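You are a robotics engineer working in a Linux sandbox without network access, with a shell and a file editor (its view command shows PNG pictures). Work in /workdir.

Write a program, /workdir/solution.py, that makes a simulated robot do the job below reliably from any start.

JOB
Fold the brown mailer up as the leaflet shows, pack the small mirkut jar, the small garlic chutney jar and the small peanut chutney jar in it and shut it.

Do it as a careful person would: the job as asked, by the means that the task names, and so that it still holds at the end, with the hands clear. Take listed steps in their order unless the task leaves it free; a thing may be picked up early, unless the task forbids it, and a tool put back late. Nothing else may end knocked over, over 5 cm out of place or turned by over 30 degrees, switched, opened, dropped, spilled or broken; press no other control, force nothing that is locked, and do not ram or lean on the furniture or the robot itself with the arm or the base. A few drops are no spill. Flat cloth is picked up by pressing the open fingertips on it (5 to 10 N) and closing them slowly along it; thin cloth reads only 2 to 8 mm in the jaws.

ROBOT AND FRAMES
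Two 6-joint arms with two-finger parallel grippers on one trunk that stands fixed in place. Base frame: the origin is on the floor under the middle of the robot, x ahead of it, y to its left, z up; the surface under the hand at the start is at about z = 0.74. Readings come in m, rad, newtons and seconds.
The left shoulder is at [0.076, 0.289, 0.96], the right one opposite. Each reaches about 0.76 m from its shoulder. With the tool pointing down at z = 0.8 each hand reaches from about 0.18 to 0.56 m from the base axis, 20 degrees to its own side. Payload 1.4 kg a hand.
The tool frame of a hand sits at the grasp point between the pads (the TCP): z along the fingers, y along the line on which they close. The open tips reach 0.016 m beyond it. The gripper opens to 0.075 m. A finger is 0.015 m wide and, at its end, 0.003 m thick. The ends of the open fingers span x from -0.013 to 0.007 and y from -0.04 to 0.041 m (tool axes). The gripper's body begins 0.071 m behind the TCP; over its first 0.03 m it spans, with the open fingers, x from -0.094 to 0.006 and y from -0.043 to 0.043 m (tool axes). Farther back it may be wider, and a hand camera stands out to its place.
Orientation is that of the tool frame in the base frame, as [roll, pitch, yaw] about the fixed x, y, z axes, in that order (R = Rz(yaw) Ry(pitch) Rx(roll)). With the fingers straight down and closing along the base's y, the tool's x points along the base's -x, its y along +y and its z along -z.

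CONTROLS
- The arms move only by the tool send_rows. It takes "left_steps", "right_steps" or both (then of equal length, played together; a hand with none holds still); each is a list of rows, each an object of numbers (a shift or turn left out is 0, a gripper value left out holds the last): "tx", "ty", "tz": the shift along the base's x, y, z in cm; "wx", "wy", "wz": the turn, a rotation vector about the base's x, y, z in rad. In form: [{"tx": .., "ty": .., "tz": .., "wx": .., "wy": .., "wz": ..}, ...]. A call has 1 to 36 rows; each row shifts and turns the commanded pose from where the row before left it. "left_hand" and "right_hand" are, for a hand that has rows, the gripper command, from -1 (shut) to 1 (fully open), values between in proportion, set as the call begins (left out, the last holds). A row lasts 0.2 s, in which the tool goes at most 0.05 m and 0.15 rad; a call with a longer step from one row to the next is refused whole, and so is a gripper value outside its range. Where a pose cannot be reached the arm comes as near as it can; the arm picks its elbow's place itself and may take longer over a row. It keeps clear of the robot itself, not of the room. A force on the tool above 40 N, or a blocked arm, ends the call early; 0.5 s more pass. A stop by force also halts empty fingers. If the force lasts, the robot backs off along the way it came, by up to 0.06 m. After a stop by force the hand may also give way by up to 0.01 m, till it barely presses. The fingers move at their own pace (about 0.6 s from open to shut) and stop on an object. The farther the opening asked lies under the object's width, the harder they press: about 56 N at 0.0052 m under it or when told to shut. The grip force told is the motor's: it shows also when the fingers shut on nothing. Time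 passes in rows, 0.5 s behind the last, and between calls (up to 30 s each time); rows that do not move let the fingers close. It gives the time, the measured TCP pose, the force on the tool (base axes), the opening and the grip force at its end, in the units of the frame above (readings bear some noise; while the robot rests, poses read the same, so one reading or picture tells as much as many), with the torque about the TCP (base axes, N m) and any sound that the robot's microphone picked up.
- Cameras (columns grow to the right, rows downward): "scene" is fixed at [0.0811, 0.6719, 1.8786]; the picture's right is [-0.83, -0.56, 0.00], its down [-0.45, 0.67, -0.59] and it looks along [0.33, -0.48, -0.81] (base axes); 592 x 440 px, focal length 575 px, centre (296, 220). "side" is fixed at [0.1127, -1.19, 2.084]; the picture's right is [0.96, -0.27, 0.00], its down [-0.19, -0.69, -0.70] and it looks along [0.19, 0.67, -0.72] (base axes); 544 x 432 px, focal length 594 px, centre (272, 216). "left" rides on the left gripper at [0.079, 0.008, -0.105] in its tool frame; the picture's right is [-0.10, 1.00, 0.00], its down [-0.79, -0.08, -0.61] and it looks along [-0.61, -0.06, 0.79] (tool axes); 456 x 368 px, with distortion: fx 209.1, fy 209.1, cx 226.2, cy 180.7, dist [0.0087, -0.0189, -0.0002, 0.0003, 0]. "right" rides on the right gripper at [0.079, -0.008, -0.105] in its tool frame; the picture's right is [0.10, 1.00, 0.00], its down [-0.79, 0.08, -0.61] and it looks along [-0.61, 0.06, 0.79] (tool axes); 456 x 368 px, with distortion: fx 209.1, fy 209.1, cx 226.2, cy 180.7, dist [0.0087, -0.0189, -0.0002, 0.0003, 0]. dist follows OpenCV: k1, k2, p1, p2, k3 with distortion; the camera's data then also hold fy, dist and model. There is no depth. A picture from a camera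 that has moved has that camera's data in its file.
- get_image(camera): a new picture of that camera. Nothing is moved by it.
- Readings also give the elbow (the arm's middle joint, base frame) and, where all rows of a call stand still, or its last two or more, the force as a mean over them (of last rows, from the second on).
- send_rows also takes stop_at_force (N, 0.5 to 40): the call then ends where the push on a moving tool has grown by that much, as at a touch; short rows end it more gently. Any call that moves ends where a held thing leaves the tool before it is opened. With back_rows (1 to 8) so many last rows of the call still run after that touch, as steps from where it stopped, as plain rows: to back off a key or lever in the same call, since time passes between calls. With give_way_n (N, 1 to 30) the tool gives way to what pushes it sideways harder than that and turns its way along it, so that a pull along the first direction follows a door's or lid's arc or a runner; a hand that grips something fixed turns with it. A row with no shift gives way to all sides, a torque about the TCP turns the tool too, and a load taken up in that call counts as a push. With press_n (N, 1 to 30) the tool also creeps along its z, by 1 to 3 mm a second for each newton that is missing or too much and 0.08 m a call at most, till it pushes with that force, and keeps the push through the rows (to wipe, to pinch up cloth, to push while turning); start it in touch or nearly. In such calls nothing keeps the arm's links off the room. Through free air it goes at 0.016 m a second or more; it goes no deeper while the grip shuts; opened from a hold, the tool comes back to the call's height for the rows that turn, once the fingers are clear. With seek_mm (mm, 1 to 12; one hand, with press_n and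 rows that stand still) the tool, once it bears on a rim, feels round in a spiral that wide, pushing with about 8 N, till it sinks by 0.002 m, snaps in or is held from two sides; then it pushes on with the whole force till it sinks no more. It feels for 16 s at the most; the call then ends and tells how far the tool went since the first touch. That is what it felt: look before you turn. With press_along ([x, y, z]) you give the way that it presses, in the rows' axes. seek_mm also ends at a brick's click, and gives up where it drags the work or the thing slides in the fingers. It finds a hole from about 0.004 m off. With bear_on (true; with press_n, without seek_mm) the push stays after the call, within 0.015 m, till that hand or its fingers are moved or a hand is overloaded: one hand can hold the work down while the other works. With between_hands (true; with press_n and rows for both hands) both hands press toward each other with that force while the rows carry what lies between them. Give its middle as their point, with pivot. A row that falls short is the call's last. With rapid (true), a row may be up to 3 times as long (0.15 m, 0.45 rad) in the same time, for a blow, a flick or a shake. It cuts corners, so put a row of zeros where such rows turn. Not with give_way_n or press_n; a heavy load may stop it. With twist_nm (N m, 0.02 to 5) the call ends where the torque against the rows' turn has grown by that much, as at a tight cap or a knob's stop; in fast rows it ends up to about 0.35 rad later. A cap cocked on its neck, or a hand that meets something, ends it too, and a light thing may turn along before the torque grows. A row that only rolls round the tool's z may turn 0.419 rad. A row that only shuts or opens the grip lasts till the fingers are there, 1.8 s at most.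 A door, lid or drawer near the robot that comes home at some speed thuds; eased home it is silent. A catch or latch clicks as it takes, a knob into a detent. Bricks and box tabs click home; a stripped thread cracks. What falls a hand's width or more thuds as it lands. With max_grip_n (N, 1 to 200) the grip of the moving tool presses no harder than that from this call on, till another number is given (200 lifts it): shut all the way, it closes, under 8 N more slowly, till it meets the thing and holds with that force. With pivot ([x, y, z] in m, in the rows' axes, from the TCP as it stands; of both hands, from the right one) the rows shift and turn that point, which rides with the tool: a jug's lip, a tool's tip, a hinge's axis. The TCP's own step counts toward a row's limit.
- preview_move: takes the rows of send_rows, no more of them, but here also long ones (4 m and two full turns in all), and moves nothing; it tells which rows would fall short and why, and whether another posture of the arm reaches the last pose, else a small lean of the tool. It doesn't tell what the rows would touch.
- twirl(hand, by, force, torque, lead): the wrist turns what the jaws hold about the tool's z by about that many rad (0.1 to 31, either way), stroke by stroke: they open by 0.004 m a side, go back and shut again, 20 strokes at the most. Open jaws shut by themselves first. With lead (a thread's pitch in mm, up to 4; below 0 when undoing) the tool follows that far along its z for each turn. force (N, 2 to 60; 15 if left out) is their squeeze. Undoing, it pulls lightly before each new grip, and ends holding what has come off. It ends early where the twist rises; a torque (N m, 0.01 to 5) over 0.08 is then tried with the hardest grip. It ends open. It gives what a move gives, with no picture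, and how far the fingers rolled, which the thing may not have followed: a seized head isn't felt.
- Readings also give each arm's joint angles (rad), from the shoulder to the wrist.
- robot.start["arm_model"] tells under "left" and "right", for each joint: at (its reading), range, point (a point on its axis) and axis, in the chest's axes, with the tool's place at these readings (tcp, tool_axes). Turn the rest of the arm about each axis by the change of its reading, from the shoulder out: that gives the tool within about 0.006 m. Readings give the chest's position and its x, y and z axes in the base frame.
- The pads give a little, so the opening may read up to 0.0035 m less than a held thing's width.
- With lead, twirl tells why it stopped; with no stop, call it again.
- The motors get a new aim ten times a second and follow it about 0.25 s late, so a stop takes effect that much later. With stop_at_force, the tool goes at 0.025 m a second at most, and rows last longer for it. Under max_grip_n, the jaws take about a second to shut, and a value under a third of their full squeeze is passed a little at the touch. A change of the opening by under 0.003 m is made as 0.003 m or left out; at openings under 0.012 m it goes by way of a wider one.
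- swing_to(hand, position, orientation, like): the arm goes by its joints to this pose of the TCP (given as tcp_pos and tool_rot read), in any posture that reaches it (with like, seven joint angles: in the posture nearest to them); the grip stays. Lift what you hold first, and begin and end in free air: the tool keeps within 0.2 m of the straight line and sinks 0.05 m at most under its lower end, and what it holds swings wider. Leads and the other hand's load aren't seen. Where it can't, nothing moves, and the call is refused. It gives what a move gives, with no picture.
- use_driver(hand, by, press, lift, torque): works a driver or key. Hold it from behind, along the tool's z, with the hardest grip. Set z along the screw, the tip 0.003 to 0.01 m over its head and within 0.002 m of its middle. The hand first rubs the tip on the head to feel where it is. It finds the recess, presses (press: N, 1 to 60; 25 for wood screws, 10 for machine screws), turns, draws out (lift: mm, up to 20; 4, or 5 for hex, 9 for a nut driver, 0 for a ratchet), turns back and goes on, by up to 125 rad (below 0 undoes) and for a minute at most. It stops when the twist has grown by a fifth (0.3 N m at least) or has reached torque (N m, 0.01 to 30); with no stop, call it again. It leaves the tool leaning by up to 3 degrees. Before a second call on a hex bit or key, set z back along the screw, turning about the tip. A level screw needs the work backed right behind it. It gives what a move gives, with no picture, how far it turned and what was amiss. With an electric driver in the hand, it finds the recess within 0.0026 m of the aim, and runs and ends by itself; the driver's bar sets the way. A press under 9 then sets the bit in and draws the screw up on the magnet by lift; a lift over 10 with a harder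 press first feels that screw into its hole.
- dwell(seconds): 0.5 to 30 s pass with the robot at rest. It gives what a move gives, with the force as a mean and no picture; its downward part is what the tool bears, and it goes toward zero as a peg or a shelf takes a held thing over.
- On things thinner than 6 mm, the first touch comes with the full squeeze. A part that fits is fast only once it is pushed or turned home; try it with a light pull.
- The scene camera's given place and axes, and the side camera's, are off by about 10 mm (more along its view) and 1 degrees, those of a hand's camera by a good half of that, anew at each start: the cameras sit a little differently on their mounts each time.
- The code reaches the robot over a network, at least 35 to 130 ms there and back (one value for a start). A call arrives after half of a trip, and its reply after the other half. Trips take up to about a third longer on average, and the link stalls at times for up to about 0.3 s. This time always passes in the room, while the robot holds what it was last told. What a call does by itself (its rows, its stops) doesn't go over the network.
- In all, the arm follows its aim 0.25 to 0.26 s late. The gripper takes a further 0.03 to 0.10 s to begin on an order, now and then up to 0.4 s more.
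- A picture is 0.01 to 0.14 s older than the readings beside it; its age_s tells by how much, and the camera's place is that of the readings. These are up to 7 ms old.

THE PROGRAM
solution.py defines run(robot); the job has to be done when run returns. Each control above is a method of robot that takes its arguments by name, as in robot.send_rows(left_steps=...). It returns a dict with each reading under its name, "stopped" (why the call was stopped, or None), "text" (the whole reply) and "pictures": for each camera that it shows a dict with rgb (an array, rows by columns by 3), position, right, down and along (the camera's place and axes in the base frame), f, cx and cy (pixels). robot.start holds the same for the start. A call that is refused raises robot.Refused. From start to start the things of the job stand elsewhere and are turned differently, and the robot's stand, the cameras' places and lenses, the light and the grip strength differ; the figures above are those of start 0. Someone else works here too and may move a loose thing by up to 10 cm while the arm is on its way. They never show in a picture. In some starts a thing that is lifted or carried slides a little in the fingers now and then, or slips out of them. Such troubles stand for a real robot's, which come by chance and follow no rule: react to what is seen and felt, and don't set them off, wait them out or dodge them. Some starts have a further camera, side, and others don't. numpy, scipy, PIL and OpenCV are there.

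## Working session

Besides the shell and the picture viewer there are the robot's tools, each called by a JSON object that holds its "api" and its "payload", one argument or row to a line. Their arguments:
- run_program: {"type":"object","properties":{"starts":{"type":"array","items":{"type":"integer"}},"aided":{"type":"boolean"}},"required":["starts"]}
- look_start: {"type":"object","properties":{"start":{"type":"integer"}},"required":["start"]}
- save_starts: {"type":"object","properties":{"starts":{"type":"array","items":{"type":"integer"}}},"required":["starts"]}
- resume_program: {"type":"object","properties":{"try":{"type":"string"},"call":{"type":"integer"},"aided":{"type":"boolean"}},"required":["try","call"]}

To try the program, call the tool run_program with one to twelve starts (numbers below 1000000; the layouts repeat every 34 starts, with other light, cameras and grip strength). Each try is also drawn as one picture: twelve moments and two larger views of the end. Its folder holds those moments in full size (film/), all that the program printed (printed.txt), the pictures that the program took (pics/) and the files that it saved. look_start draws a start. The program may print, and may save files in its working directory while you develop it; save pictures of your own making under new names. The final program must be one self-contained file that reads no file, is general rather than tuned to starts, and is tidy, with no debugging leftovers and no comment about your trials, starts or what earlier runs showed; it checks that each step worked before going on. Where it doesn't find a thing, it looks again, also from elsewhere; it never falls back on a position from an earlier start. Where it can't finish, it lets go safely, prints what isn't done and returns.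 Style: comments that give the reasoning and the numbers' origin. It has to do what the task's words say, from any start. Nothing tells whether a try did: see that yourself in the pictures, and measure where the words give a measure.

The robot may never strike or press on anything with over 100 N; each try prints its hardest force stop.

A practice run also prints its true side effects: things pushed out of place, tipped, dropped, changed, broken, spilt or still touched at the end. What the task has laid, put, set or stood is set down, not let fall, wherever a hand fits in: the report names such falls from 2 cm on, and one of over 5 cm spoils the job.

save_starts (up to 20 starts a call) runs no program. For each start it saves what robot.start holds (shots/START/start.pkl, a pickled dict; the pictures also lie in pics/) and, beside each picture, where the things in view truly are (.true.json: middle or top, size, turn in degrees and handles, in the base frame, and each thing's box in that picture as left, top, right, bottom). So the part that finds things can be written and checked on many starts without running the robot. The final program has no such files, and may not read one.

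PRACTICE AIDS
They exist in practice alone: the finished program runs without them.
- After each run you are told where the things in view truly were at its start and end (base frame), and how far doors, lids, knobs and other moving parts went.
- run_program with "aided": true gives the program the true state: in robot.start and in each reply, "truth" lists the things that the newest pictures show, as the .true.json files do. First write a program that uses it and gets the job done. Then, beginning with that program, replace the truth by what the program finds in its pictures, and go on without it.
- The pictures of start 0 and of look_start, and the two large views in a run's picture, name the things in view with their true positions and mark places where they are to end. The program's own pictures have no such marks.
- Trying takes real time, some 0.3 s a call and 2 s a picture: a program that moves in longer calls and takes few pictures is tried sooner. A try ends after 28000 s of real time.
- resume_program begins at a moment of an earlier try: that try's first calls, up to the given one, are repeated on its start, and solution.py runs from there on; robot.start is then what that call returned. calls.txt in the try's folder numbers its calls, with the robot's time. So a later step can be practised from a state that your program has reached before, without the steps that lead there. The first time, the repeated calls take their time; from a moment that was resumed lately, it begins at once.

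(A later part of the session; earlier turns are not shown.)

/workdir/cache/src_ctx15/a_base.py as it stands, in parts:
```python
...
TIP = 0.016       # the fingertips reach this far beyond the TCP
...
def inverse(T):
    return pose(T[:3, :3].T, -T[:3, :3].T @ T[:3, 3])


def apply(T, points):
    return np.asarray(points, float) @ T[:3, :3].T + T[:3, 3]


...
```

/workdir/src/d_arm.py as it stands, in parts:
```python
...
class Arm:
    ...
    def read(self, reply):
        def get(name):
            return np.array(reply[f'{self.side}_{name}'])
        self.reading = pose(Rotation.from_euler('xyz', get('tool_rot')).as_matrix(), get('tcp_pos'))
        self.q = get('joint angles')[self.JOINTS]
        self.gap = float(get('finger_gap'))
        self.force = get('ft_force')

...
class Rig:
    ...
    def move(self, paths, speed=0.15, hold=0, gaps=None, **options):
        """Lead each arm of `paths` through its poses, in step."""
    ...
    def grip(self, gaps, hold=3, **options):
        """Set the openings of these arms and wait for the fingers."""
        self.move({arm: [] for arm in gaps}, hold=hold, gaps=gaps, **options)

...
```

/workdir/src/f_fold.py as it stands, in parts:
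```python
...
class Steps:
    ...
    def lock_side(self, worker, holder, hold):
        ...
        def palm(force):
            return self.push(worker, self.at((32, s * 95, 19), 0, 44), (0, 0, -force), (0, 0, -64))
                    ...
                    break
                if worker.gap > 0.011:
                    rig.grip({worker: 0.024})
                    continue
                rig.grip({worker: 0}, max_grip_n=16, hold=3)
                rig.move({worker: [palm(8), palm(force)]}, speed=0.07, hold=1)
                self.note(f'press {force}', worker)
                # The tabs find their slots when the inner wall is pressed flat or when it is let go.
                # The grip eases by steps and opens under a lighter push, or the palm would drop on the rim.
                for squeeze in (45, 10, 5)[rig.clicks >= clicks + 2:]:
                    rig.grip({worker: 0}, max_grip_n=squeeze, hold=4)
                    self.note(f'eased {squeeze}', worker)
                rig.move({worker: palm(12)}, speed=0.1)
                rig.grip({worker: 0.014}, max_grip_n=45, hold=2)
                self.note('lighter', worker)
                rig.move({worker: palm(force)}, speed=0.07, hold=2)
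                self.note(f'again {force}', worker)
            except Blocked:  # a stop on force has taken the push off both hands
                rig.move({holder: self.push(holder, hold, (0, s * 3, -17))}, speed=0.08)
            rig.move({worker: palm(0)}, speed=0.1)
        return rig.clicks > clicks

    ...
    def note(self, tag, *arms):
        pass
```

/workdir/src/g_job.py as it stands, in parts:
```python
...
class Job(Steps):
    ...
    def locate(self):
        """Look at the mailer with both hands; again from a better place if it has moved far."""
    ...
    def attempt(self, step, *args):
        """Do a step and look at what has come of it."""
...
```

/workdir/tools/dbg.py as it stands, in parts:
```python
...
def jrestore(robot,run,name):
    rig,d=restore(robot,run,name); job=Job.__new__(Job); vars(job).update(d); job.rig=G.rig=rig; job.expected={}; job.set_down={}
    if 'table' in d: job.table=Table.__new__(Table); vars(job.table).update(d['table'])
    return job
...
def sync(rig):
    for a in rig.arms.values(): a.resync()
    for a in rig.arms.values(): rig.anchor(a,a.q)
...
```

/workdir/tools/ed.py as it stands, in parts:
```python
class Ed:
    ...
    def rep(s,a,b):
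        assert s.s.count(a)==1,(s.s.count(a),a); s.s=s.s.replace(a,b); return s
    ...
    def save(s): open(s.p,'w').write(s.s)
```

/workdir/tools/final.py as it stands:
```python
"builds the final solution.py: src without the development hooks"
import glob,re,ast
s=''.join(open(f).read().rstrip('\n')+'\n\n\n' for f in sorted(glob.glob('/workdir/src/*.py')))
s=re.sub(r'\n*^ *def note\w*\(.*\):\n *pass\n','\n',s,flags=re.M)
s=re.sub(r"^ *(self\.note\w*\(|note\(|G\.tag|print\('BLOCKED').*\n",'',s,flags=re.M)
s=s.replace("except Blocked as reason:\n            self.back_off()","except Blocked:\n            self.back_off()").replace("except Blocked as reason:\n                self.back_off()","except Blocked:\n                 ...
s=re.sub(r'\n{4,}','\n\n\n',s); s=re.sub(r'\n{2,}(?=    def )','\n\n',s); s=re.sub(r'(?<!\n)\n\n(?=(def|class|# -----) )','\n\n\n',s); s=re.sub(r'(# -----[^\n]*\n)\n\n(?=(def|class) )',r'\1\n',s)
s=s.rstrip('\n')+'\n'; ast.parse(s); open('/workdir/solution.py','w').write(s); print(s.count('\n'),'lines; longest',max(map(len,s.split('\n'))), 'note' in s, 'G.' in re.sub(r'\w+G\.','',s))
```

```bash
cd /workdir && for f in $(grep -l "limit at \(95\|76\|68\|57\) N" runs/0[78]*/printed.txt); do echo $f; grep -B4 "STOP.*limit at \(95\|76\|68\|57\) N" $f | grep -v extra | cut -c1-110; done
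python3 - <<'E'
exec(open('/workdir/tools/ed.py').read())
Ed('src/f_fold.py').rep('''                # The grip eases by steps and opens under a lighter push, or the palm would drop on the rim.
''','''                # The grip eases by steps, so that the palm slides down on the rim and does not drop on it.
''').rep('''                rig.move({worker: palm(12)}, speed=0.1)
                rig.grip({worker: 0.014}, max_grip_n=45, hold=2)
                self.note('lighter', worker)
''','''                # With the palm on the rim, the tips are less than 19 mm high. A hand that is higher
                # may still hang by its fingers: it opens them without any push and goes down slowly.
                landed = apply(inverse(self.box) @ worker.tool, TIP * Z)[2] < 0.019
                rig.move({worker: palm(12) if landed else worker.tool}, speed=0.1, hold=1)
                rig.grip({worker: 0.014}, max_grip_n=45, hold=2)
                self.note('lighter', worker)
                rig.move({worker: palm(12 if landed else 5)}, speed=0.03)
''').save()
E
grep -n "def push" -A8 src/f_fold.py; grep -n "def hold_down" -A14 src/f_fold.py
```

```text
runs/075_start35/printed.txt
[666] press 20: (415,124,0) y4 t0 F~88 B=88 rfe=90 lfe=90 rbe=90 lbe=90 rO=90 rT=93 rI=87 lO=90 lT=80 lI=100
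    l tip[29.3 99.1 22.2] lag[-77.   20.7 -61.2][ 3. 18. -1.] E[-6.3  0.8 -5.4] g9.6
   STOP stopped in row 1 (left hand): the force on the tool passed its limit at 57 N (the readings are from af
runs/076_start48/printed.txt
    r tip[ 28.3 -96.6  22.5] lag[-65.7 -54.2 -85. ][-11.  16.   1.] E[ -2.8  -2.6 -10.6] g9.0
[625] squeezed: (426,109,0) y2 t0 F=87 B=83 rfe=90 lfe=82 rbe=90 lbe=84 rO=90 rT=72 rI=108 L~3
    r tip[ 28.4 -96.7  22.3] lag[-65.8 -54.2 -84.9][-10.  16.   1.] E[ -3.   -2.6 -10.5] g8.5
   STOP stopped in row 1 (right hand): the force on the tool passed its limit at 76 N (the readings are from a
runs/088_start56/printed.txt
    r tip[ 36.3 -90.3  34.9] lag[15.2  8.7 27. ][ 3. -4. -0.] E[-0.9 -0.6  5.1] g21.9
[590] squeezed: (414,122,3) y3 t1 F=87 B=86 rfe=90 lfe=84 rbe=90 lbe=84 rO=90 rT=79 rI=90 L~3
    r tip[ 36.2 -89.8  39.8] lag[15.2  8.1 22.1][ 2. -4. -1.] E[ 0.1 -0.2  3.4] g16.2
   STOP stopped in row 1 (left hand): the force on the tool passed its limit at 57 N (the readings are from af
--
    r tip[  29.9 -102.    19.3] lag[-72.3 -56.  -87.4][-10.  16.   1.] E[ -4.1  -2.7 -10.6] g8.4
[611] eased 5: (414,120,0) y2 t0 F=86 B=85 rfe=90 lfe=84 rbe=90 lbe=84 rO=90 rT=70 rI=110 L~3
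    r tip[  30.  -102.    19.3] lag[-72.4 -56.  -87.4][-10.  16.   1.] E[ -4.2  -2.7 -10.6] g8.6
   STOP stopped in row 1 (right hand): the force on the tool passed its limit at 68 N (the readings are from a
22:    def push(self, arm, T, force, at=(0, 0, 16)):
23-        """The pose to aim for in order to push at T with this force, given in the mailer's axes."""
24-        return arm.pushing(T, self.box[:3, :3] @ np.array(force, float), mm(*at))
25-
26-    def home(self, arm):
27-        """High over the box's front corner, from where the hand's camera sees all of it."""
28-        s = sign(arm)
29-        near = np.clip([*self.box[:2, 3], yaw_of(self.box)], (0.36, 0.02, -10), (0.47, 0.2, 20))
30-        return on_table(*near) @ hand(mm(-80, s * 125, 200), -s * 52, 25)
39:    def hold_down(self, arm, hold, force):
40-        """Press the shut fingers of an arm that hovers over `hold` on the card there."""
41-        self.rig.move({arm: [raised(hold, 75), raised(hold, 14)]})
42-        self.rig.settle(arm, within=0.002)
43-        self.rig.move({arm: [hold, self.push(arm, hold, force)]}, speed=0.04)
44-
45-    def hover(self, hold):
46-        """Above the walls and clear of the upright lid."""
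47-        return self.shifted(hold, -40, 0, 120)
48-
49-    def let_go(self, arm, hold):
50-        self.rig.move({arm: [hold, raised(hold, 75), self.hover(hold)]})
51-
52-    def hold_inside(self, arm, y=58):
53-        """On the bottom, across from the ear that is folded; the lean keeps the wrist off the upright lid."""
```

```bash
cd /workdir && sed -i 's/the tips are less than 19 mm high/the tips are less than 18 mm high/; s/TIP \* Z)\[2\] < 0.019/TIP * Z)[2] < 0.018/' src/f_fold.py && tools/mk.sh <<'E'
def run(robot):
    job=jrestore(robot,'095_start129','fold_side_l'); sync(job.rig); job.locate()
    job.attempt(job.fold_side,job.rig.left,job.rig.right)
    print('\n'*1900)
E
echo built; grep "== fold_side_l" runs/092_start117/printed.txt runs/095_start119/printed.txt
```

```text
built
runs/092_start117/printed.txt:== fold_side_l call 714
runs/095_start119/printed.txt:== fold_side_l call 867
```

{"api": "resume_program", "payload": {
  "try": "095_start129",
  "call": 767,
  "aided": true
}}

```text
start 129: the program ran to its end; ended at 874 s after 97 calls; force stops 1, the hardest at 40 N; side effects: gift tray was pushed out of place; picture: runs/096_start129/film.png
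truly, at the start (base frame, m): brown mailer middle [0.485, 0.201, 0.741], turned -59.0 degrees; small mirkut jar middle [0.544, -0.331, 0.766], turned 48.0 degrees; brown mailer inside top [0.489, 0.203, 0.743], turned -59.0 degrees; small garlic chutney jar middle [0.505, -0.259, 0.766], turned 48.0 degrees; small peanut chutney jar middle [0.466, -0.187, 0.766], turned 48.0 degrees; brown mailer front wall middle [0.408, 0.155, 0.741], turned to 0.0 degrees (shut 90.0, open 0.0); brown mailer left front ear middle [0.348, 0.259, 0.741], turned to -0.0 degrees (shut 90.0, open 0.0); rice tin middle [0.465, -0.635, 0.762], turned -90.0 degrees; brown mailer right front ear middle [0.47, 0.052, 0.741], turned to -0.0 degrees (shut 90.0, open 0.0); brown mailer left outer wall middle [0.418, 0.314, 0.741], turned to -0.0 degrees (shut 90.0, open 0.0); brown mailer right outer wall middle [0.553, 0.087, 0.741], turned to -0.0 degrees (shut 90.0, open 0.0); brown mailer left wall top middle [0.399, 0.346, 0.741], turned to 0.0 degrees (shut 90.0, open 0.0); brown mailer right wall top middle [0.572, 0.056, 0.741], turned to 0.0 degrees (shut 90.0, open 0.0); brown mailer left inner wall middle [0.381, 0.377, 0.741], turned to 0.0 degrees (shut 90.0, open 0.0); brown mailer back wall middle [0.563, 0.247, 0.741], turned to -0.0 degrees (shut 90.0, open 0.0); brown mailer right inner wall middle [0.59, 0.024, 0.741], turned to 0.0 degrees (shut 90.0, open 0.0)
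truly, at the end (base frame, m): brown mailer middle [0.427, 0.106, 0.741], turned -89.0 degrees; small mirkut jar middle [0.585, -0.402, 0.766], turned 50.0 degrees; brown mailer inside top [0.431, 0.106, 0.743], turned -89.0 degrees; small garlic chutney jar middle [0.544, -0.331, 0.766], turned 50.0 degrees; small peanut chutney jar middle [0.503, -0.26, 0.766], turned 50.0 degrees; brown mailer left lid wing middle [0.482, 0.219, 0.863], turned to -0.4 degrees (shut 90.0, open 0.0); brown mailer right lid wing middle [0.485, -0.005, 0.863], turned to 1.1 degrees (shut 90.0, open 0.0); brown mailer left wall top middle [0.426, 0.201, 0.809], turned to 89.7 degrees (shut 90.0, open 0.0); brown mailer right wall top middle [0.429, 0.011, 0.809], turned to 88.9 degrees (shut 90.0, open 0.0); brown mailer left front ear middle [0.394, 0.201, 0.774], turned to 89.5 degrees (shut 90.0, open 0.0); brown mailer tuck flap middle [0.482, 0.107, 0.948], turned to -0.3 degrees (shut 90.0, open 0.0); brown mailer right front ear middle [0.397, 0.01, 0.774], turned to 89.5 degrees (shut 90.0, open 0.0); brown mailer left outer wall middle [0.426, 0.204, 0.775], turned to 89.6 degrees (shut 90.0, open 0.0); brown mailer left inner wall middle [0.426, 0.197, 0.776], turned to 89.7 degrees (shut 90.0, open 0.0); brown mailer right outer wall middle [0.429, 0.007, 0.775], turned to 89.6 degrees (shut 90.0, open 0.0); brown mailer right inner wall middle [0.429, 0.015, 0.776], turned to 90.5 degrees (shut 90.0, open 0.0)
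truly, parts that move: brown mailer front wall turns from 90 (shut) to 0 (open) degrees: 0 at the start, -0.1 to 148.4 on the way, 89.3 at the end; brown mailer left front ear turns from 90 (shut) to 0 (open) degrees: -0 at the start, -33.5 to 144.8 on the way, 89.5 at the end; brown mailer right front ear turns from 90 (shut) to 0 (open) degrees: -0 at the start, -33.5 to 144.4 on the way, 89.5 at the end; brown mailer left outer wall turns from 90 (shut) to 0 (open) degrees: -0 at the start, -0.1 to 90.3 on the way, 89.6 at the end; brown mailer right outer wall turns from 90 (shut) to 0 (open) degrees: -0 at the start, -0 to 90.4 on the way, 89.6 at the end; brown mailer left wall top turns from 90 (shut) to 0 (open) degrees: 0 at the start, 0 to 99.5 on the way, 89.7 at the end; brown mailer right wall top turns from 90 (shut) to 0 (open) degrees: 0 at the start, 0 to 97.9 on the way, 88.9 at the end; brown mailer left inner wall turns from 90 (shut) to 0 (open) degrees: 0 at the start, 0 to 111.5 on the way, 89.7 at the end
90 lbe=90 rO=90 rT=89 rI=90 lO=90 lT=82 lI=98 L~2
    l tip[26.3 99.1 12.3] lag[-90.2  25.8 -58.7][ 5. 19. -1.] E[-10.9   1.5  -0.4] g9.4
[859] lighter: (430,108,0) y1 t0 F~88 B=89 rfe=90 lfe=90 rbe=90 lbe=90 rO=90 rT=89 rI=90 lO=90 lT=83 lI=96 L~2
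    l tip[28.6 96.1 16.1] lag[-42.5  13.2 -34.2][ 2.  9. -0.] E[-2.7  0.6 -4. ] g14.3
[862] again 24: (430,108,0) y1 t0 F~88 B=89 rfe=90 lfe=90 rbe=90 lbe=90 rO=90 rT=89 rI=90 lO=90 lT=91 lI=90 L~2
    l tip[23.2 98.  10. ] lag[-87.1  26.9 -56.4][ 5. 18. -0.] E[-10.1   1.8  -0.7] g14.3
LOC [873] fold_side: (419,120,3) lfe90 lbe90 lO90 lT90 lI90>98
```

```bash
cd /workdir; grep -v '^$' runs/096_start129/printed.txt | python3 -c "
import sys,re
L=sys.stdin.read().split('\n')
for i,l in enumerate(L):
    m=re.match(r'\[(\d+)\] ([^:]*): (\S+).*?(F.\d+) (B.\d+).*(lO.*?)( L.*)?$',l)
    if m: print(m.group(1),m.group(2),m.group(3),m.group(4),m.group(5),m.group(6),re.search(r'tip\[[^\]]*\]',L[i+1]).group(0),L[i+1].split()[-1])
    elif 'click' in l or 'STOP' in l: print(l[:100])
"
```

```text
803 astride (427,105,0) F~88 B=88 lO=88 lT=95 lI=18 tip[24.5 74.7 55.5] g61.7
804 down (427,105,0) F~88 B=88 lO=90 lT=99 lI=29 tip[29.3 75.2 40.8] g50.2
806 34 (427,105,0) F~88 B=88 lO=90 lT=99 lI=51 tip[32.4 86.1 32.6] g32.2
   STOP stopped in row 1 (left hand): the held thing left the tool; the commanded pose is now the me
   STOP stopped in row 2 (right hand): the force on the tool passed its limit at 40 N (the readings 
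820 low (430,107,0) F~88 B=88 lO=90 lT=87 lI=78 tip[33.4 89.3 23.4] g23.7
822 drawn (430,107,1) F~88 B=88 lO=90 lT=73 lI=99 tip[33.9 94.8 32. ] g15.3
824 squeezed (430,108,1) F~88 B=86 lO=90 lT=68 lI=112 tip[33.9 97.9 31.7] g8.5
829 press 22 (430,108,0) F~88 B=86 lO=90 lT=69 lI=111 tip[27.2 99.5 18.6] g8.6
831 eased 45 (430,108,0) F~88 B=87 lO=90 lT=69 lI=111 tip[ 27.5 100.   18.6] g8.5
832 eased 10 (430,108,0) F~88 B=87 lO=90 lT=69 lI=111 tip[ 27.5 100.   18.6] g8.5
834 eased 5 (430,108,0) F~88 B=87 lO=90 lT=69 lI=111 tip[ 27.6 100.   18.5] g8.5
838 lighter (430,108,0) F~88 B=87 lO=90 lT=70 lI=108 tip[31.5 98.7 23.3] g13.5
842 again 22 (430,108,0) F~88 B=87 lO=90 lT=70 lI=108 tip[25.8 98.  14.1] g13.7
846 squeezed (430,108,0) F~88 B=87 lO=90 lT=70 lI=110 tip[30.6 98.1 20.5] g8.5
850 press 24 (430,108,0) F~88 B=87 lO=90 lT=78 lI=102 tip[26.4 98.9 13. ] g9.0
852 eased 45 (430,108,0) F~88 B=87 lO=90 lT=79 lI=102 tip[26.4 98.7 13. ] g8.5
   extra {'heard': 'click, click'}
854 eased 10 (430,108,0) F~88 B=89 lO=90 lT=81 lI=99 tip[25.9 98.9 12.2] g9.1
856 eased 5 (430,108,0) F~88 B=89 lO=90 lT=82 lI=98 tip[26.3 99.1 12.3] g9.4
859 lighter (430,108,0) F~88 B=89 lO=90 lT=83 lI=96 tip[28.6 96.1 16.1] g14.3
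862 again 24 (430,108,0) F~88 B=89 lO=90 lT=91 lI=90 tip[23.2 98.  10. ] g14.3
```

```bash
cd /workdir && python3 tools/final.py && cp solution.py cache/final_v2.py && rm -rf cache/src_ctx16 && cp -r src cache/src_ctx16 && diff cache/final_v1.py solution.py; wc -l solution.py; awk 'length>125' solution.py | wc -l; grep -n -i "print\|open(\|pickle\|truth\|note\|G\.\|trial\|earlier" solution.py | cut -c1-160; python3 -m pyflakes solution.py 2>&1 | head
```

```text
2276 lines; longest 128 False False
1010a1011,1020
>     def reaches(self, arm, *poses):
>         """Whether the robot says that the arm can swing through these poses, even 15 mm nearer to its body."""
>         joints = [arm.posture(pose(p=-0.015 * X) @ T)[0] for T in poses]
>         return self.plan({arm: joints}, 0.049) is not None
> 
>     def swing_to_best(self, arm, poses, merit, **options):
>         """Swing the arm to the pose of the most merit that it reaches."""
>         poses = sorted(poses, key=merit, reverse=True)
>         self.swing({arm: next((T for T in poses if merit(T) > 0 and self.reaches(arm, T)), poses[0])}, **options)
> 
1685c1695
<                 # The grip eases by steps and opens under a lighter push, or the palm would drop on the rim.
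---
>                 # The grip eases by steps, so that the palm slides down on the rim and does not drop on it.
1688c1698,1701
<                 rig.move({worker: palm(12)}, speed=0.1)
---
>                 # With the palm on the rim, the tips are less than 18 mm high. A hand that is higher
>                 # may still hang by its fingers: it opens them without any push and goes down slowly.
>                 landed = apply(inverse(self.box) @ worker.tool, TIP * Z)[2] < 0.018
>                 rig.move({worker: palm(12) if landed else worker.tool}, speed=0.1, hold=1)
1689a1703
>                 rig.move({worker: palm(12 if landed else 5)}, speed=0.03)
1702a1717,1725
> 
>         def slot(y, z, tilt=6):
>             foot = mm(2, y, 3 + z)
>             return self.box @ about(foot, turn(Y, -tilt)) @ hand(foot + mm(0, 0, 18), 90, lean)
> 
>         def possible(T):
>             way = [raised(T, 110), T, *(blend(raised(T, 85), outside, t) for t in (0, 0.2, 0.4))]
>             return over_deck(T) > 0.012 and rig.reaches(arm, *way)
>         outside = self.shifted(slot(-50, 95), -15, -110, 0)
1705c1728,1730
<             grasp = hand(top - mm(0, 0, 26), arm.bearing(top), lean)
---
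>             # Close to the arm's foot there is no room for a hand that leans toward it; then it comes from the right.
>             grasps = [hand(top - mm(0, 0, 26), arm.bearing(top) + aside, lean) for aside in (0, 30, 50, 75)]
>             grasp = next(filter(possible, grasps), grasps[0])
1717,1720d1741
< 
<         def slot(y, z, tilt=6):
<             foot = mm(2, y, 3 + z)
<             return self.box @ about(foot, turn(Y, -tilt)) @ hand(foot + mm(0, 0, 18), 90, lean)
1723d1743
<         outside = self.shifted(slot(-50, 95), -15, -110, 0)
1926c1946
<         self.rig.swing({arm: max(poses, key=lambda T: min(arm.ease(T), 0.15))}, hold=2, gaps={arm: MAX_GAP})
---
>         self.rig.swing_to_best(arm, poses, lambda T: min(arm.ease(T), 0.15), hold=2, gaps={arm: MAX_GAP})
2145c2165
<             rig.swing({arm: max(poses, key=lambda T: min(arm.ease(T), self.hand_room(T, others), 0.02))}, hold=2)
---
>             rig.swing_to_best(arm, poses, lambda T: min(arm.ease(T), self.hand_room(T, others), 0.02), hold=2)
2165c2185
<                  if good(T := hand(middle, heading, lean, spin, mm(0, 0, 8)))]
---
>                  if good(T := hand(middle, heading, lean, spin, mm(0, 0, 8))) and self.rig.reaches(arm, raised(T, 100), T)]
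2276 solution.py
8
34:    return v / np.linalg.norm(v, axis=-1, keepdims=True)
196:                n = max(1, int(np.linalg.norm(b - a) / step))
266:    table = np.linalg.norm(hues - cast - TABLE_HUE, axis=1) < 0.05
346:        n = np.c_[t[:, 1], -t[:, 0]] / (np.linalg.norm(t, axis=1)[:, None] + 1e-12)
402:            T = nudged(T, -np.linalg.solve(information, J.T @ (w * r) + slack @ offset(T, first)))
406:    spread = 0.36 * np.linalg.inv(information) + np.diag(np.r_[[3e-4] * 3, [2e-3] * 3] ** 2)
407:    return T, np.linalg.cholesky(np.linalg.inv(spread)).T
542:    # The fourth figure after x, y and yaw is a height, which takes up the arms' sag.
560:        x = np.r_[box[:2, 3], yaw_of(box), np.linalg.solve(moves.T, [0] + [begin[name] for name in names])]
563:            trials = np.tile(x, (35, 1))
564:            trials[1:, 4 + names.index(name)] = np.arange(-20, 116, 4)
565:            x = max(trials, key=score)
673:    along = np.linalg.svd(lids - lids.mean(0))[2][0]
744:        self.load = effort * min(1, most / (np.linalg.norm(effort) + 1e-9))
761:            if best is None or np.linalg.norm(miss) < np.linalg.norm(best[1]):
767:            if np.linalg.norm(miss) < 2e-5 or damping > 1:
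772:            step = J.T @ np.linalg.solve(J @ J.T + damping * np.eye(6), miss)
774:        return best[0], np.linalg.norm(best[1])
803:        return np.linalg.solve(levers.T @ (levers / self.STIFFNESS[:, None]) + np.eye(3) / 2000, shift)
859:        ahead = q + lead * 0.155 / max(0.155, np.linalg.norm(offset(self.chain(q + lead)[0], self.chain(q)[0])[:3]))
871:        return max(np.linalg.norm(offset(seen @ inverse(self.mount), self.true(reading, q))[:3])
937:            n = max(np.linalg.norm(spans[:, :3], axis=1).max() / (speed * ROW),
938:                    np.linalg.norm(spans[:, 3:], axis=1).max() / min(0.135, 0.05 + speed))
1000:                    excess = max(np.linalg.norm(spans[:, :3], axis=1).max() / longest,
1001:                                 np.linalg.norm(spans[:, 3:], axis=1).max() / 0.148)
1073:            if max(np.linalg.norm(arm.lag) for arm in arms) < within:
1104:    rig.swing({arm: parked(arm) for arm in arms or rig.arms.values()}, hold=1, gaps=dict.fromkeys(arms, MAX_GAP))
1110:        return max((search_blank(rig.look(camera)) for camera in cameras), key=lambda found: found[1])
1111:    box, share = best([*rig.fixed, 'left'])
1115:        rig.swing({rig.left: hand((0.32, y, 0.97), 0, 12), rig.right: parked(rig.right)}, hold=2)
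1116:        box, share = max((box, share), best([*rig.fixed, 'left']), key=lambda found: found[1])
1128:    far = np.clip(np.linalg.norm((middle - shoulder)[:2]), 0.33, 0.47)
1139:        rig.swing({arm: T}, hold=2, gaps={arm: MAX_GAP})
1142:    view = rig.look(arm.side)
1160:    for arm in rig.arms.values():
1169:    stayed = any(sight(rig, rig.left, box, T) for T in viewpoints(rig.left, box) if rig.left.ease(T) > 0)
1170:    park(rig, rig.left)
1171:    if not stayed or max(arm.calibrate() for arm in rig.arms.values()) > 0.0065:
1174:    feet = np.array([apply(arm.foot(arm.errors), arm.pivots[0]) for arm in rig.arms.values()])
1175:    given = np.array([arm.pivots[0] for arm in rig.arms.values()])
1178:    for arm in rig.arms.values():
1209:    return np.linalg.norm(step[:2]) + 0.15 * abs(step[5])
1284:                        and np.linalg.norm((jars - foot)[:, :2], axis=1).max() < 0.54 + slack / 4
1326:    rig.move({arm: raised(path[0], 16)}, speed=0.08)
1327:    rig.settle(arm, within=0.001)
1328:    rig.move({arm: path[0]}, speed=0.04)
1330:    rig.move({arm: path[0]}, speed=0.04, hold=1)
1331:    rig.grip({arm: handle.gap}, max_grip_n=45, hold=4)
1335:        rig.move({arm: T}, speed=0.07)
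1338:    rig.move({arm: nudged(path[-1], np.r_[np.zeros(5), offset(path[-1], arm.tool)[5]])}, speed=0.05, hold=1)
1340:    rig.move({arm: end}, speed=0.05)
1341:    rig.move({arm: [end, raised(end, 70)]}, speed=0.1, hold=1, gaps={arm: handle.open_gap})
1376:        arms = self.rig.arms.values()
1377:        self.rig.swing({arm: self.home(arm) for arm in arms}, gaps=dict.fromkeys(arms, MAX_GAP))
1384:        self.rig.move({arm: [raised(hold, 75), raised(hold, 14)]})
1385:        self.rig.settle(arm, within=0.002)
1386:        self.rig.move({arm: [hold, self.push(arm, hold, force)]}, speed=0.04)
1393:        self.rig.move({arm: [hold, raised(hold, 75), self.hover(hold)]})
1417:        rig, left, right = self.rig, self.rig.left, self.rig.right
1434:        rig.swing({left: raised(hold, 50), right: edge(-135, 50)}, gaps={left: 0, right: 0.054})
1435:        rig.move({left: raised(hold, 8), right: edge(-133, 10)}, speed=0.1)
1436:        rig.move({left: hold, right: edge(-133, 2)}, speed=0.03)
1438:        rig.move({left: self.push(left, hold, (-7, -5, -28)), right: arc(0, 0, -5)}, speed=0.06, hold=1)
1439:        rig.move({right: [arc(*a) for a in ((0, 14, -6), (0, 14, -1), (5, 14, 1), (14, 14, 2.5), (25, 14, 3))]},
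1442:        rig.move({right: [edge(-135, 80), edge(-138, 12, 18)]}, speed=0.12)
1443:        rig.move({right: [edge(-138, 2, 18), arc(0, 0, -4, 18), arc(0, 8, -4, 18), arc(0, 8, -1, 18)]}, speed=0.05)
1444:        rig.move({right: [arc(*a) for a in ((10, 8, 2, 20), (20, 7, 3, 25, 178), (30, 5, 3, 30, 175),
1446:        rig.move({right: gripped(55, 55, (0, 12, 16))}, gaps={right: 0.024}, speed=0.05)
1447:        rig.move({right: gripped(55, 55)}, gaps={right: 0}, max_grip_n=25, speed=0.02, hold=4)
1448:        rig.move({right: [gripped(45, 75), gripped(35, 90), gripped(30, 100)]}, speed=0.08)
1449:        rig.move({left: [hold, raised(hold, 70)]})
1450:        rig.move({right: [gripped(15, 100), gripped(0, 100)], left: self.at((60, 70, 150), 0, 10, 0, -30)}, speed=0.1, hold=5)
1451:        rig.move({right: gripped(0, 90)}, gaps={right: 0.03}, speed=0.1)
1452:        rig.move({right: [raised(gripped(0, 90), 60), self.at((-80, -70, 150), 0, 10, 70, 22)]})
1456:        rig, left, right = self.rig, self.rig.left, self.rig.right
1467:        rig.swing({left: raised(inside, 110), right: raised(behind, 50)}, gaps={left: 0, right: 0.03})
1468:        rig.move({left: raised(inside, 10), right: behind}, speed=0.1)
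1469:        rig.move({left: [inside, self.push(left, inside, (-2, -4, -18))]}, speed=0.04, hold=1)
1470:        rig.move({right: [outside(90, 1, 0, 48), outside(105, 2), outside(125, 4, 5), outside(150, 13, 10)]}, speed=0.1)
1471:        rig.dwell(seconds)
1472:        rig.move({right: [outside(125, 0, 5), outside(100), outside(80, 0, 0, 52, 5), outside(80, 0, 0, 110, 5)]}, speed=0.12)
1473:        rig.move({left: [inside, raised(inside, 110)]}, speed=0.12)
1488:        rig, left, right, hook = self.rig, self.rig.left, self.rig.right, self.hook
1497:        rig.swing({right: self.hover(hold), left: self.at((40, 200, 190), -50, 50, 50)}, gaps={right: 0, left: 0})
1499:        rig.move({left: raised(hook(begin, heading, lean, 160), 60)})
1500:        rig.move({left: [hook(begin, heading, lean, 160), hook(begin, heading, lean)]}, speed=0.1)
1501:        rig.move({left: [hook(*a) for a in ((25, -60, 75), (45, -68, 80), (60, -72, 80), (75, -75, 80), (90, -78, 80),
1504:        rig.move({left: down}, speed=0.12)
1505:        rig.move({left: roof(148, 84, 25, 45, 11)}, speed=0.08)
1506:        rig.dwell(seconds)
1507:        rig.move({left: down[::-1] + [hook(118, -85, 72), hook(100, -80, 80), hook(80, -75, 80), hook(80, -75, 80, 170)]})
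1508:        rig.move({left: self.at((-10, 190, 200), -50, 50, 50)})
1528:        rig.swing({holder: self.hover(hold), worker: self.shifted(beside, -45, s * 40, 80)}, gaps={holder: 0, worker: 0})
1530:        rig.move({worker: [self.shifted(beside, -10, s * 20, 35), beside]}, speed=0.12)
1531:        rig.settle(worker)
1532:        rig.move({worker: ear(begin, 80, 47, -82, 22, out=33, up=24)}, speed=0.05)
1533:        rig.move({worker: [ear(*a, up=24) for a in ((20, 80, 47, -82, 8, 2, 34), (45, 76, 49, -84, 7, 2, 37),
1535:        rig.move({worker: [ear(45, 70, 49, -84, 10, out=42), self.at((15, s * 175, 30), -s * 70, 48, s * 84),
1537:        rig.move({worker: [ear(*a) for a in ((45, 68, 44, 18, 5, 2), (85, 58, 44, 28, 4, 2), (115, 59, 44, 26, 4, 2),
1539:        rig.move({worker: [ear(100, 58, 44, 28, 10), ear(70, 58, 44, 28, 25),
1556:        rig.swing({holder: self.hover(hold), worker: raised(first, 70)}, gaps={holder: 0, worker: 0.045})
1558:        rig.move({worker: [raised(first, 40), first]}, speed=0.07)
1559:        rig.move({worker: ear(30)}, gaps={worker: 0}, max_grip_n=15, speed=0.03, hold=3)
1560:        rig.move({worker: [ear(a) for a in range(40, 146, 15)]}, speed=0.1, hold=25)
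1561:        rig.move({worker: [ear(a) for a in (130, 115, 100)] + [ear(84, 0, 95), ear(82, 0, 88)]}, speed=0.1)
1562:        rig.grip({worker: 0.025})
1563:        rig.move({worker: raised(ear(82, 0, 88), 60)}, speed=0.12)
1572:        rig, left, right, hook = self.rig, self.rig.left, self.rig.right, self.hook
1575:        rig.swing({right: raised(hold, 75), left: aside}, gaps={right: 0.04, left: 0})
1576:        rig.settle(right)
1577:        rig.move({right: hold, left: hook(60, -72, 80, 170)}, speed=0.1)
1578:        rig.grip({right: 0}, max_grip_n=35, hold=4)
1579:        rig.move({right: self.push(right, hold, (0, 0, -6))}, speed=0.08)
1580:        rig.move({left: [hook(60, -72, 80), hook(85, -76, 80), hook(102, -80, 80)]}, hold=3)
1581:        rig.move({left: [hook(80, -75, 80), hook(80, -75, 80, 170), aside]})
1582:        rig.move({right: right.tool}, speed=0.08)
1583:        rig.grip({right: 0.03})
1584:        rig.move({right: raised(hold, 75)})
1602:        rig.swing({holder: self.hover(hold), worker: outer(247, 85, 10, 3)}, gaps={holder: 0, worker: 0.052})
1604:        rig.move({worker: outer(247, 14, 10, 3)}, speed=0.12)
1605:        rig.move({worker: [outer(246, 2, 10, 3), arc(0, 0, -4)]}, speed=0.04)
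1606:        rig.move({worker: [arc(0, 10, -5), arc(0, 10, -1), arc(5, 10, 1), arc(14, 10, 1.5, 14)]}, speed=0.06)
1607:        rig.move({worker: [arc(*a) for a in ((25, 8, 1.5, 20, 6), (37, 5, 1.5, 25, 10, 136), (50, 2, 1.5, 30, 15, 128),
1610:        rig.move({worker: [outer(110, 125, 25, 24), outer(150, 160, 15, 24)]})
1617:        rig.swing({holder: self.hover(hold), worker: self.at((0, s * 225, 160), 0, 25, 0, -s * 10)},
1624:        rig.grip({worker: 0.03}, hold=1, max_grip_n=45)
1625:        rig.move({worker: [self.at((5, s * 95, 75), 0, 40), self.at((-50, s * 125, 130), 0, 25)]})
1658:        rig.move({worker: path + [inner(50, 58, 2, 3)]}, speed=0.1)
1659:        rig.move({worker: [inner(53, 50, 1, 3, gap=50), inner(55, 38, 1, 2, gap=50)]},
1661:        rig.move({worker: [inner(67, 34, 1, 1, gap=34), inner(71, 26, 0, 1, gap=34)]}, speed=0.05, gaps={worker: 0.034})
1669:        rig, s, clicks = self.rig, sign(worker), self.rig.clicks
1677:            if rig.clicks >= clicks + 2:
1681:                    rig.move({worker: astride(22, y=89)}, speed=0.06, gaps={worker: 0.024})
1682:                    rig.settle(worker, most=4, within=0.003)
1684:                    rig.move({worker: [astride(24, 1, 93), astride(32, 5)]},
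1686:                rig.grip({worker: 0}, max_grip_n=55, hold=5)
1690:                    rig.grip({worker: 0.024})
1692:                rig.grip({worker: 0}, max_grip_n=16, hold=3)
1693:                rig.move({worker: [palm(8), palm(force)]}, speed=0.07, hold=1)
1696:                for squeeze in (45, 10, 5)[rig.clicks >= clicks + 2:]:
1697:                    rig.grip({worker: 0}, max_grip_n=squeeze, hold=4)
1701:                rig.move({worker: palm(12) if landed else worker.tool}, speed=0.1, hold=1)
1702:                rig.grip({worker: 0.014}, max_grip_n=45, hold=2)
1703:                rig.move({worker: palm(12 if landed else 5)}, speed=0.03)
1704:                rig.move({worker: palm(force)}, speed=0.07, hold=2)
1706:                rig.move({holder: self.push(holder, hold, (0, s * 3, -17))}, speed=0.08)
1707:            rig.move({worker: palm(0)}, speed=0.1)
1708:        return rig.clicks > clicks
1716:        rig, arm, lean = self.rig, self.rig.right, 27 if y > 0 else 22
1724:            return over_deck(T) > 0.012 and rig.reaches(arm, *way)
1731:            rig.swing({arm: raised(grasp, 110), rig.left: parked(rig.left)}, gaps={arm: 0.07})
1732:            rig.move({arm: raised(grasp, 70)}, speed=0.1)
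1733:            rig.settle(arm)
1734:            seen = fit_jar([rig.look(arm.side)], name, top)
1735:            if seen is not None and np.linalg.norm(seen - top) < 0.02:
1737:            rig.move({arm: raised(grasp, 110)})
1742:        rig.move({arm: [raised(grasp, 40), grasp]}, speed=0.08, hold=1)
1743:        rig.grip({arm: 0}, max_grip_n=35, hold=6)
1744:        with rig.carrying(arm):
1746:                rig.follow({arm: [raised(grasp, 12), raised(grasp, 85)]}, 4)
1750:                rig.move({arm: [outside, slot(y - 6, 95, 13)]})
1751:                rig.move({arm: slot(y - 6, 75, 13)}, speed=0.06, hold=1)
1752:                rig.settle(arm)
1753:                rig.move({arm: [slot(y - 6, 25, 13), slot(y - 6, 6), slot(y, 5), slot(y, -1)]}, speed=0.06, hold=2)
1757:                    rig.move({arm: [above, raised(grasp, 85), grasp]}, speed=0.1, hold=2)
1759:        if arm.gap > 0.035 and np.linalg.norm(arm.lag) < 0.012:
1761:        rig.grip({arm: 0.056}, hold=3)
1762:        rig.move({arm: [slot(y, 35), slot(y - 10, 90), outside]}, speed=0.1)
1770:        rig.move({arm: raised(hold, 35)}, gaps={arm: 0.03}, speed=0.08)
1771:        rig.settle(arm)
1772:        rig.move({arm: hold}, speed=0.08)
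1773:        rig.grip({arm: 0}, max_grip_n=35, hold=4)
1774:        rig.move({arm: self.push(arm, hold, (0, 0, -14))}, speed=0.08)
1777:        """Take the push off the side wall, let go of it and leave by the front, clear of the wing."""
1779:        rig.move({arm: arm.tool}, speed=0.08)
1780:        rig.grip({arm: 0.03})
1781:        rig.move({arm: [raised(hold, 30), self.at((-50, s * 105, 110), 0, 42), self.at((-50, s * 190, 140), 0, 42)]})
1796:        rig.swing({holder: raised(self.hold_side(holder), 50), worker: wing(0, 55, 0, 105)}, gaps={worker: gap / 1000})
1798:        rig.move({worker: wing(0, 55, 30, 85)}, speed=0.1)
1799:        rig.settle(worker)
1800:        rig.move({worker: wing(0, 55, 30, 35)}, speed=0.1)
1802:            rig.follow({worker: wing(*step)}, 7, speed=0.08)
1803:        rig.settle(worker, most=7, within=0.004)
1806:        rig.move({worker: [worker.aim, astride]}, gaps={worker: 0}, max_grip_n=12, speed=0.035)
1808:        rig.move({worker: astride})
1811:                rig.grip({worker: 0}, hold=1)
1812:        rig.dwell(1.5)
1813:        rig.move({worker: [wing(130, 78, 0), wing(100, 70, 6)]}, gaps={worker: gap / 1000}, speed=0.06)
1814:        rig.move({worker: [wing(70, 60, 10), wing(30, 55, 0, 100), self.at((-20, s * 200, 150), -s * 30, 50)]})
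1831:        rig, left, right = self.rig, self.rig.left, self.rig.right
1843:        rig.swing({right: gripped(*begin, 60), left: aside}, gaps={right: 0.045, left: 0.062})
1844:        rig.settle(right, left)
1845:        rig.move({right: gripped(*begin)}, speed=0.08)
1846:        rig.grip({right: 0}, max_grip_n=45, hold=5)
1847:        rig.move({right: [self.push(right, gripped(a, lid), (0, 0, -3))
1849:        rig.move({left: peg(80, 6, 25)}, speed=0.12)
1850:        rig.move({left: self.push(left, peg(80, 6), (0, 0, -4))}, speed=0.05)
1851:        rig.grip({right: 0.025}, hold=1)
1852:        rig.move({right: [self.shifted(gripped(73), 0, -45, 0), self.shifted(gripped(62), 0, -80, 10)]}, speed=0.1)
1855:            rig.follow({left: peg(angle)}, 10, speed=0.08)
1856:        rig.settle(left, most=10, within=0.003)
1857:        rig.dwell(3)
1859:        rig.move({left: [peg(110), peg(85, 0), peg(70, 0, 15), aside]}, speed=0.08)
1860:        rig.move({right: self.at((-40, -170, 200), 50, 40), left: self.shifted(aside, -60, 30, 10)})
1869:        rig, left, right = self.rig, self.rig.left, self.rig.right
1887:        rig.swing({right: away, left: self.at((-20, 200, 170), -30, 50)}, gaps={right: 0, left: 0.058})
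1888:        rig.move({right: stop(21, 40, 100)})
1890:        rig.move({right: [stop(16, 10, 40), stop(11)],
1892:        rig.settle(right, left)
1893:        rig.move({right: stop(), left: vee(begin, 58, bent, 0, out)}, speed=0.06)
1897:            rig.follow({left: vee(begin, 58, tuck, 0, out)}, 7, speed=0.06)
1898:        rig.move({left: vee(begin + 2, 41, out=out)}, gaps={left: 0.016}, max_grip_n=6, speed=0.025, hold=3)
1904:                rig.follow({left: vee(lid, gap, out=depth), right: stop()}, 9, speed=0.06)
1906:        rig.move({left: top(72, 20, 3), right: stop(16, 10, 100)}, gaps={left: 0.058}, speed=0.08)
1907:        rig.move({left: [top(82, 10, 5, side=-30), top(90, 5, 9, side=-25)]}, speed=0.06, hold=10)
1908:        rig.move({left: [top(90, 5, side=-25), top(90, 5, 0, 80, -25)]}, speed=0.08, hold=5)
1909:        rig.move({right: [stop(26, 40, 110), away]})
1937:            self.rig.swing({self.rig.right: hand(point, heading, lean)}, hold=2)
1938:            views.append(self.rig.look('right'))
1943:        arm = self.rig.right
1946:        self.rig.swing_to_best(arm, poses, lambda T: min(arm.ease(T), 0.15), hold=2, gaps={arm: MAX_GAP})
1947:        return self.rig.look(arm.side)
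1990:                rig.swing({other: parked(other) for other in rig.arms.values()} | {arm: raised(place @ grip, 130)},
1992:                rig.move({arm: raised(place @ grip, 60)}, speed=0.12)
1993:                rig.settle(arm)
1994:                seen = fit([rig.look(arm.side)], guesses)
2001:                rig.move({arm: raised(arm.aim, 70)})
2014:        self.slide([self.rig.right], RIM, lambda tray: [tray, goal], self.tray, fit_tray, self.locate_tray, 0.02, clear)
2018:        self.slide(self.rig.arms.values(), SLOTS, lambda box: self.table.blank_way(box, goal, self.tray), self.box,
2026:        self.slide(self.rig.arms.values(), wall, lambda box: [box, goal], self.box,
2031:        views, right = self.calibrate(), self.rig.right
2047:        for arm in rig.arms.values():
2054:                    rig.move({arm: path}, speed=0.1, hold=1, gaps={arm: gap})
2055:                except (Blocked, rig.robot.Refused):
2065:        return [self.rig.look(side) for side in self.rig.arms]
2078:        for side in self.rig.arms:  # a side wall that stands by itself is locked, with the ears in it
2113:        pairs = (self.rig.right, self.rig.left), (self.rig.left, self.rig.right)
2125:                if worker is self.rig.right:  # the first side wall has to pass over ears that lean
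2148:        rooms += [np.maximum(np.linalg.norm((points - top)[:, :2], axis=1) - JAR_RADIUS, points[:, 2] - top[2]) for top in jars]
2154:        rig, arm = self.rig, self.rig.right
2155:        rig.swing({rig.left: parked(rig.left)})
2165:            rig.swing_to_best(arm, poses, lambda T: min(arm.ease(T), self.hand_room(T, others), 0.02), hold=2)
2166:            views.append(rig.look(arm.side))
2176:        arm, (*middle, tilt, heading) = self.rig.right, jar
2185:                 if good(T := hand(middle, heading, lean, spin, mm(0, 0, 8))) and self.rig.reaches(arm, raised(T, 100), T)]
2199:        rig, arm = self.rig, self.rig.right
2206:                rig.swing({arm: raised(grip, 100)}, gaps={arm: MAX_GAP})
2207:                rig.move({arm: raised(grip, 45)}, speed=0.1)
2208:                rig.settle(arm)
2209:                rig.move({arm: grip}, speed=0.06, hold=1)
2210:                rig.grip({arm: 0}, max_grip_n=35, hold=6)
2211:                with rig.carrying(arm):
2212:                    rig.move({arm: raised(grip, 90)}, speed=0.1)
2213:                    rig.swing({arm: raised(end, 90)}, speed=0.15)
2214:                    rig.move({arm: raised(end, 15)}, speed=0.1)
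2215:                    rig.settle(arm)
2216:                    rig.move({arm: raised(end, -2)}, speed=0.04, hold=2)
2217:                rig.grip({arm: MAX_GAP})
2218:                rig.move({arm: raised(end, 100)}, speed=0.1)
2244:        pairs = (self.rig.right, self.rig.left), (self.rig.left, self.rig.right)
2262:            except (Unfinished, self.rig.robot.Refused) as reason:
2263:                print(f'Not done: {", ".join(list(stages)[number:])} ({reason}).')
python3.13: No module named pyflakes
```

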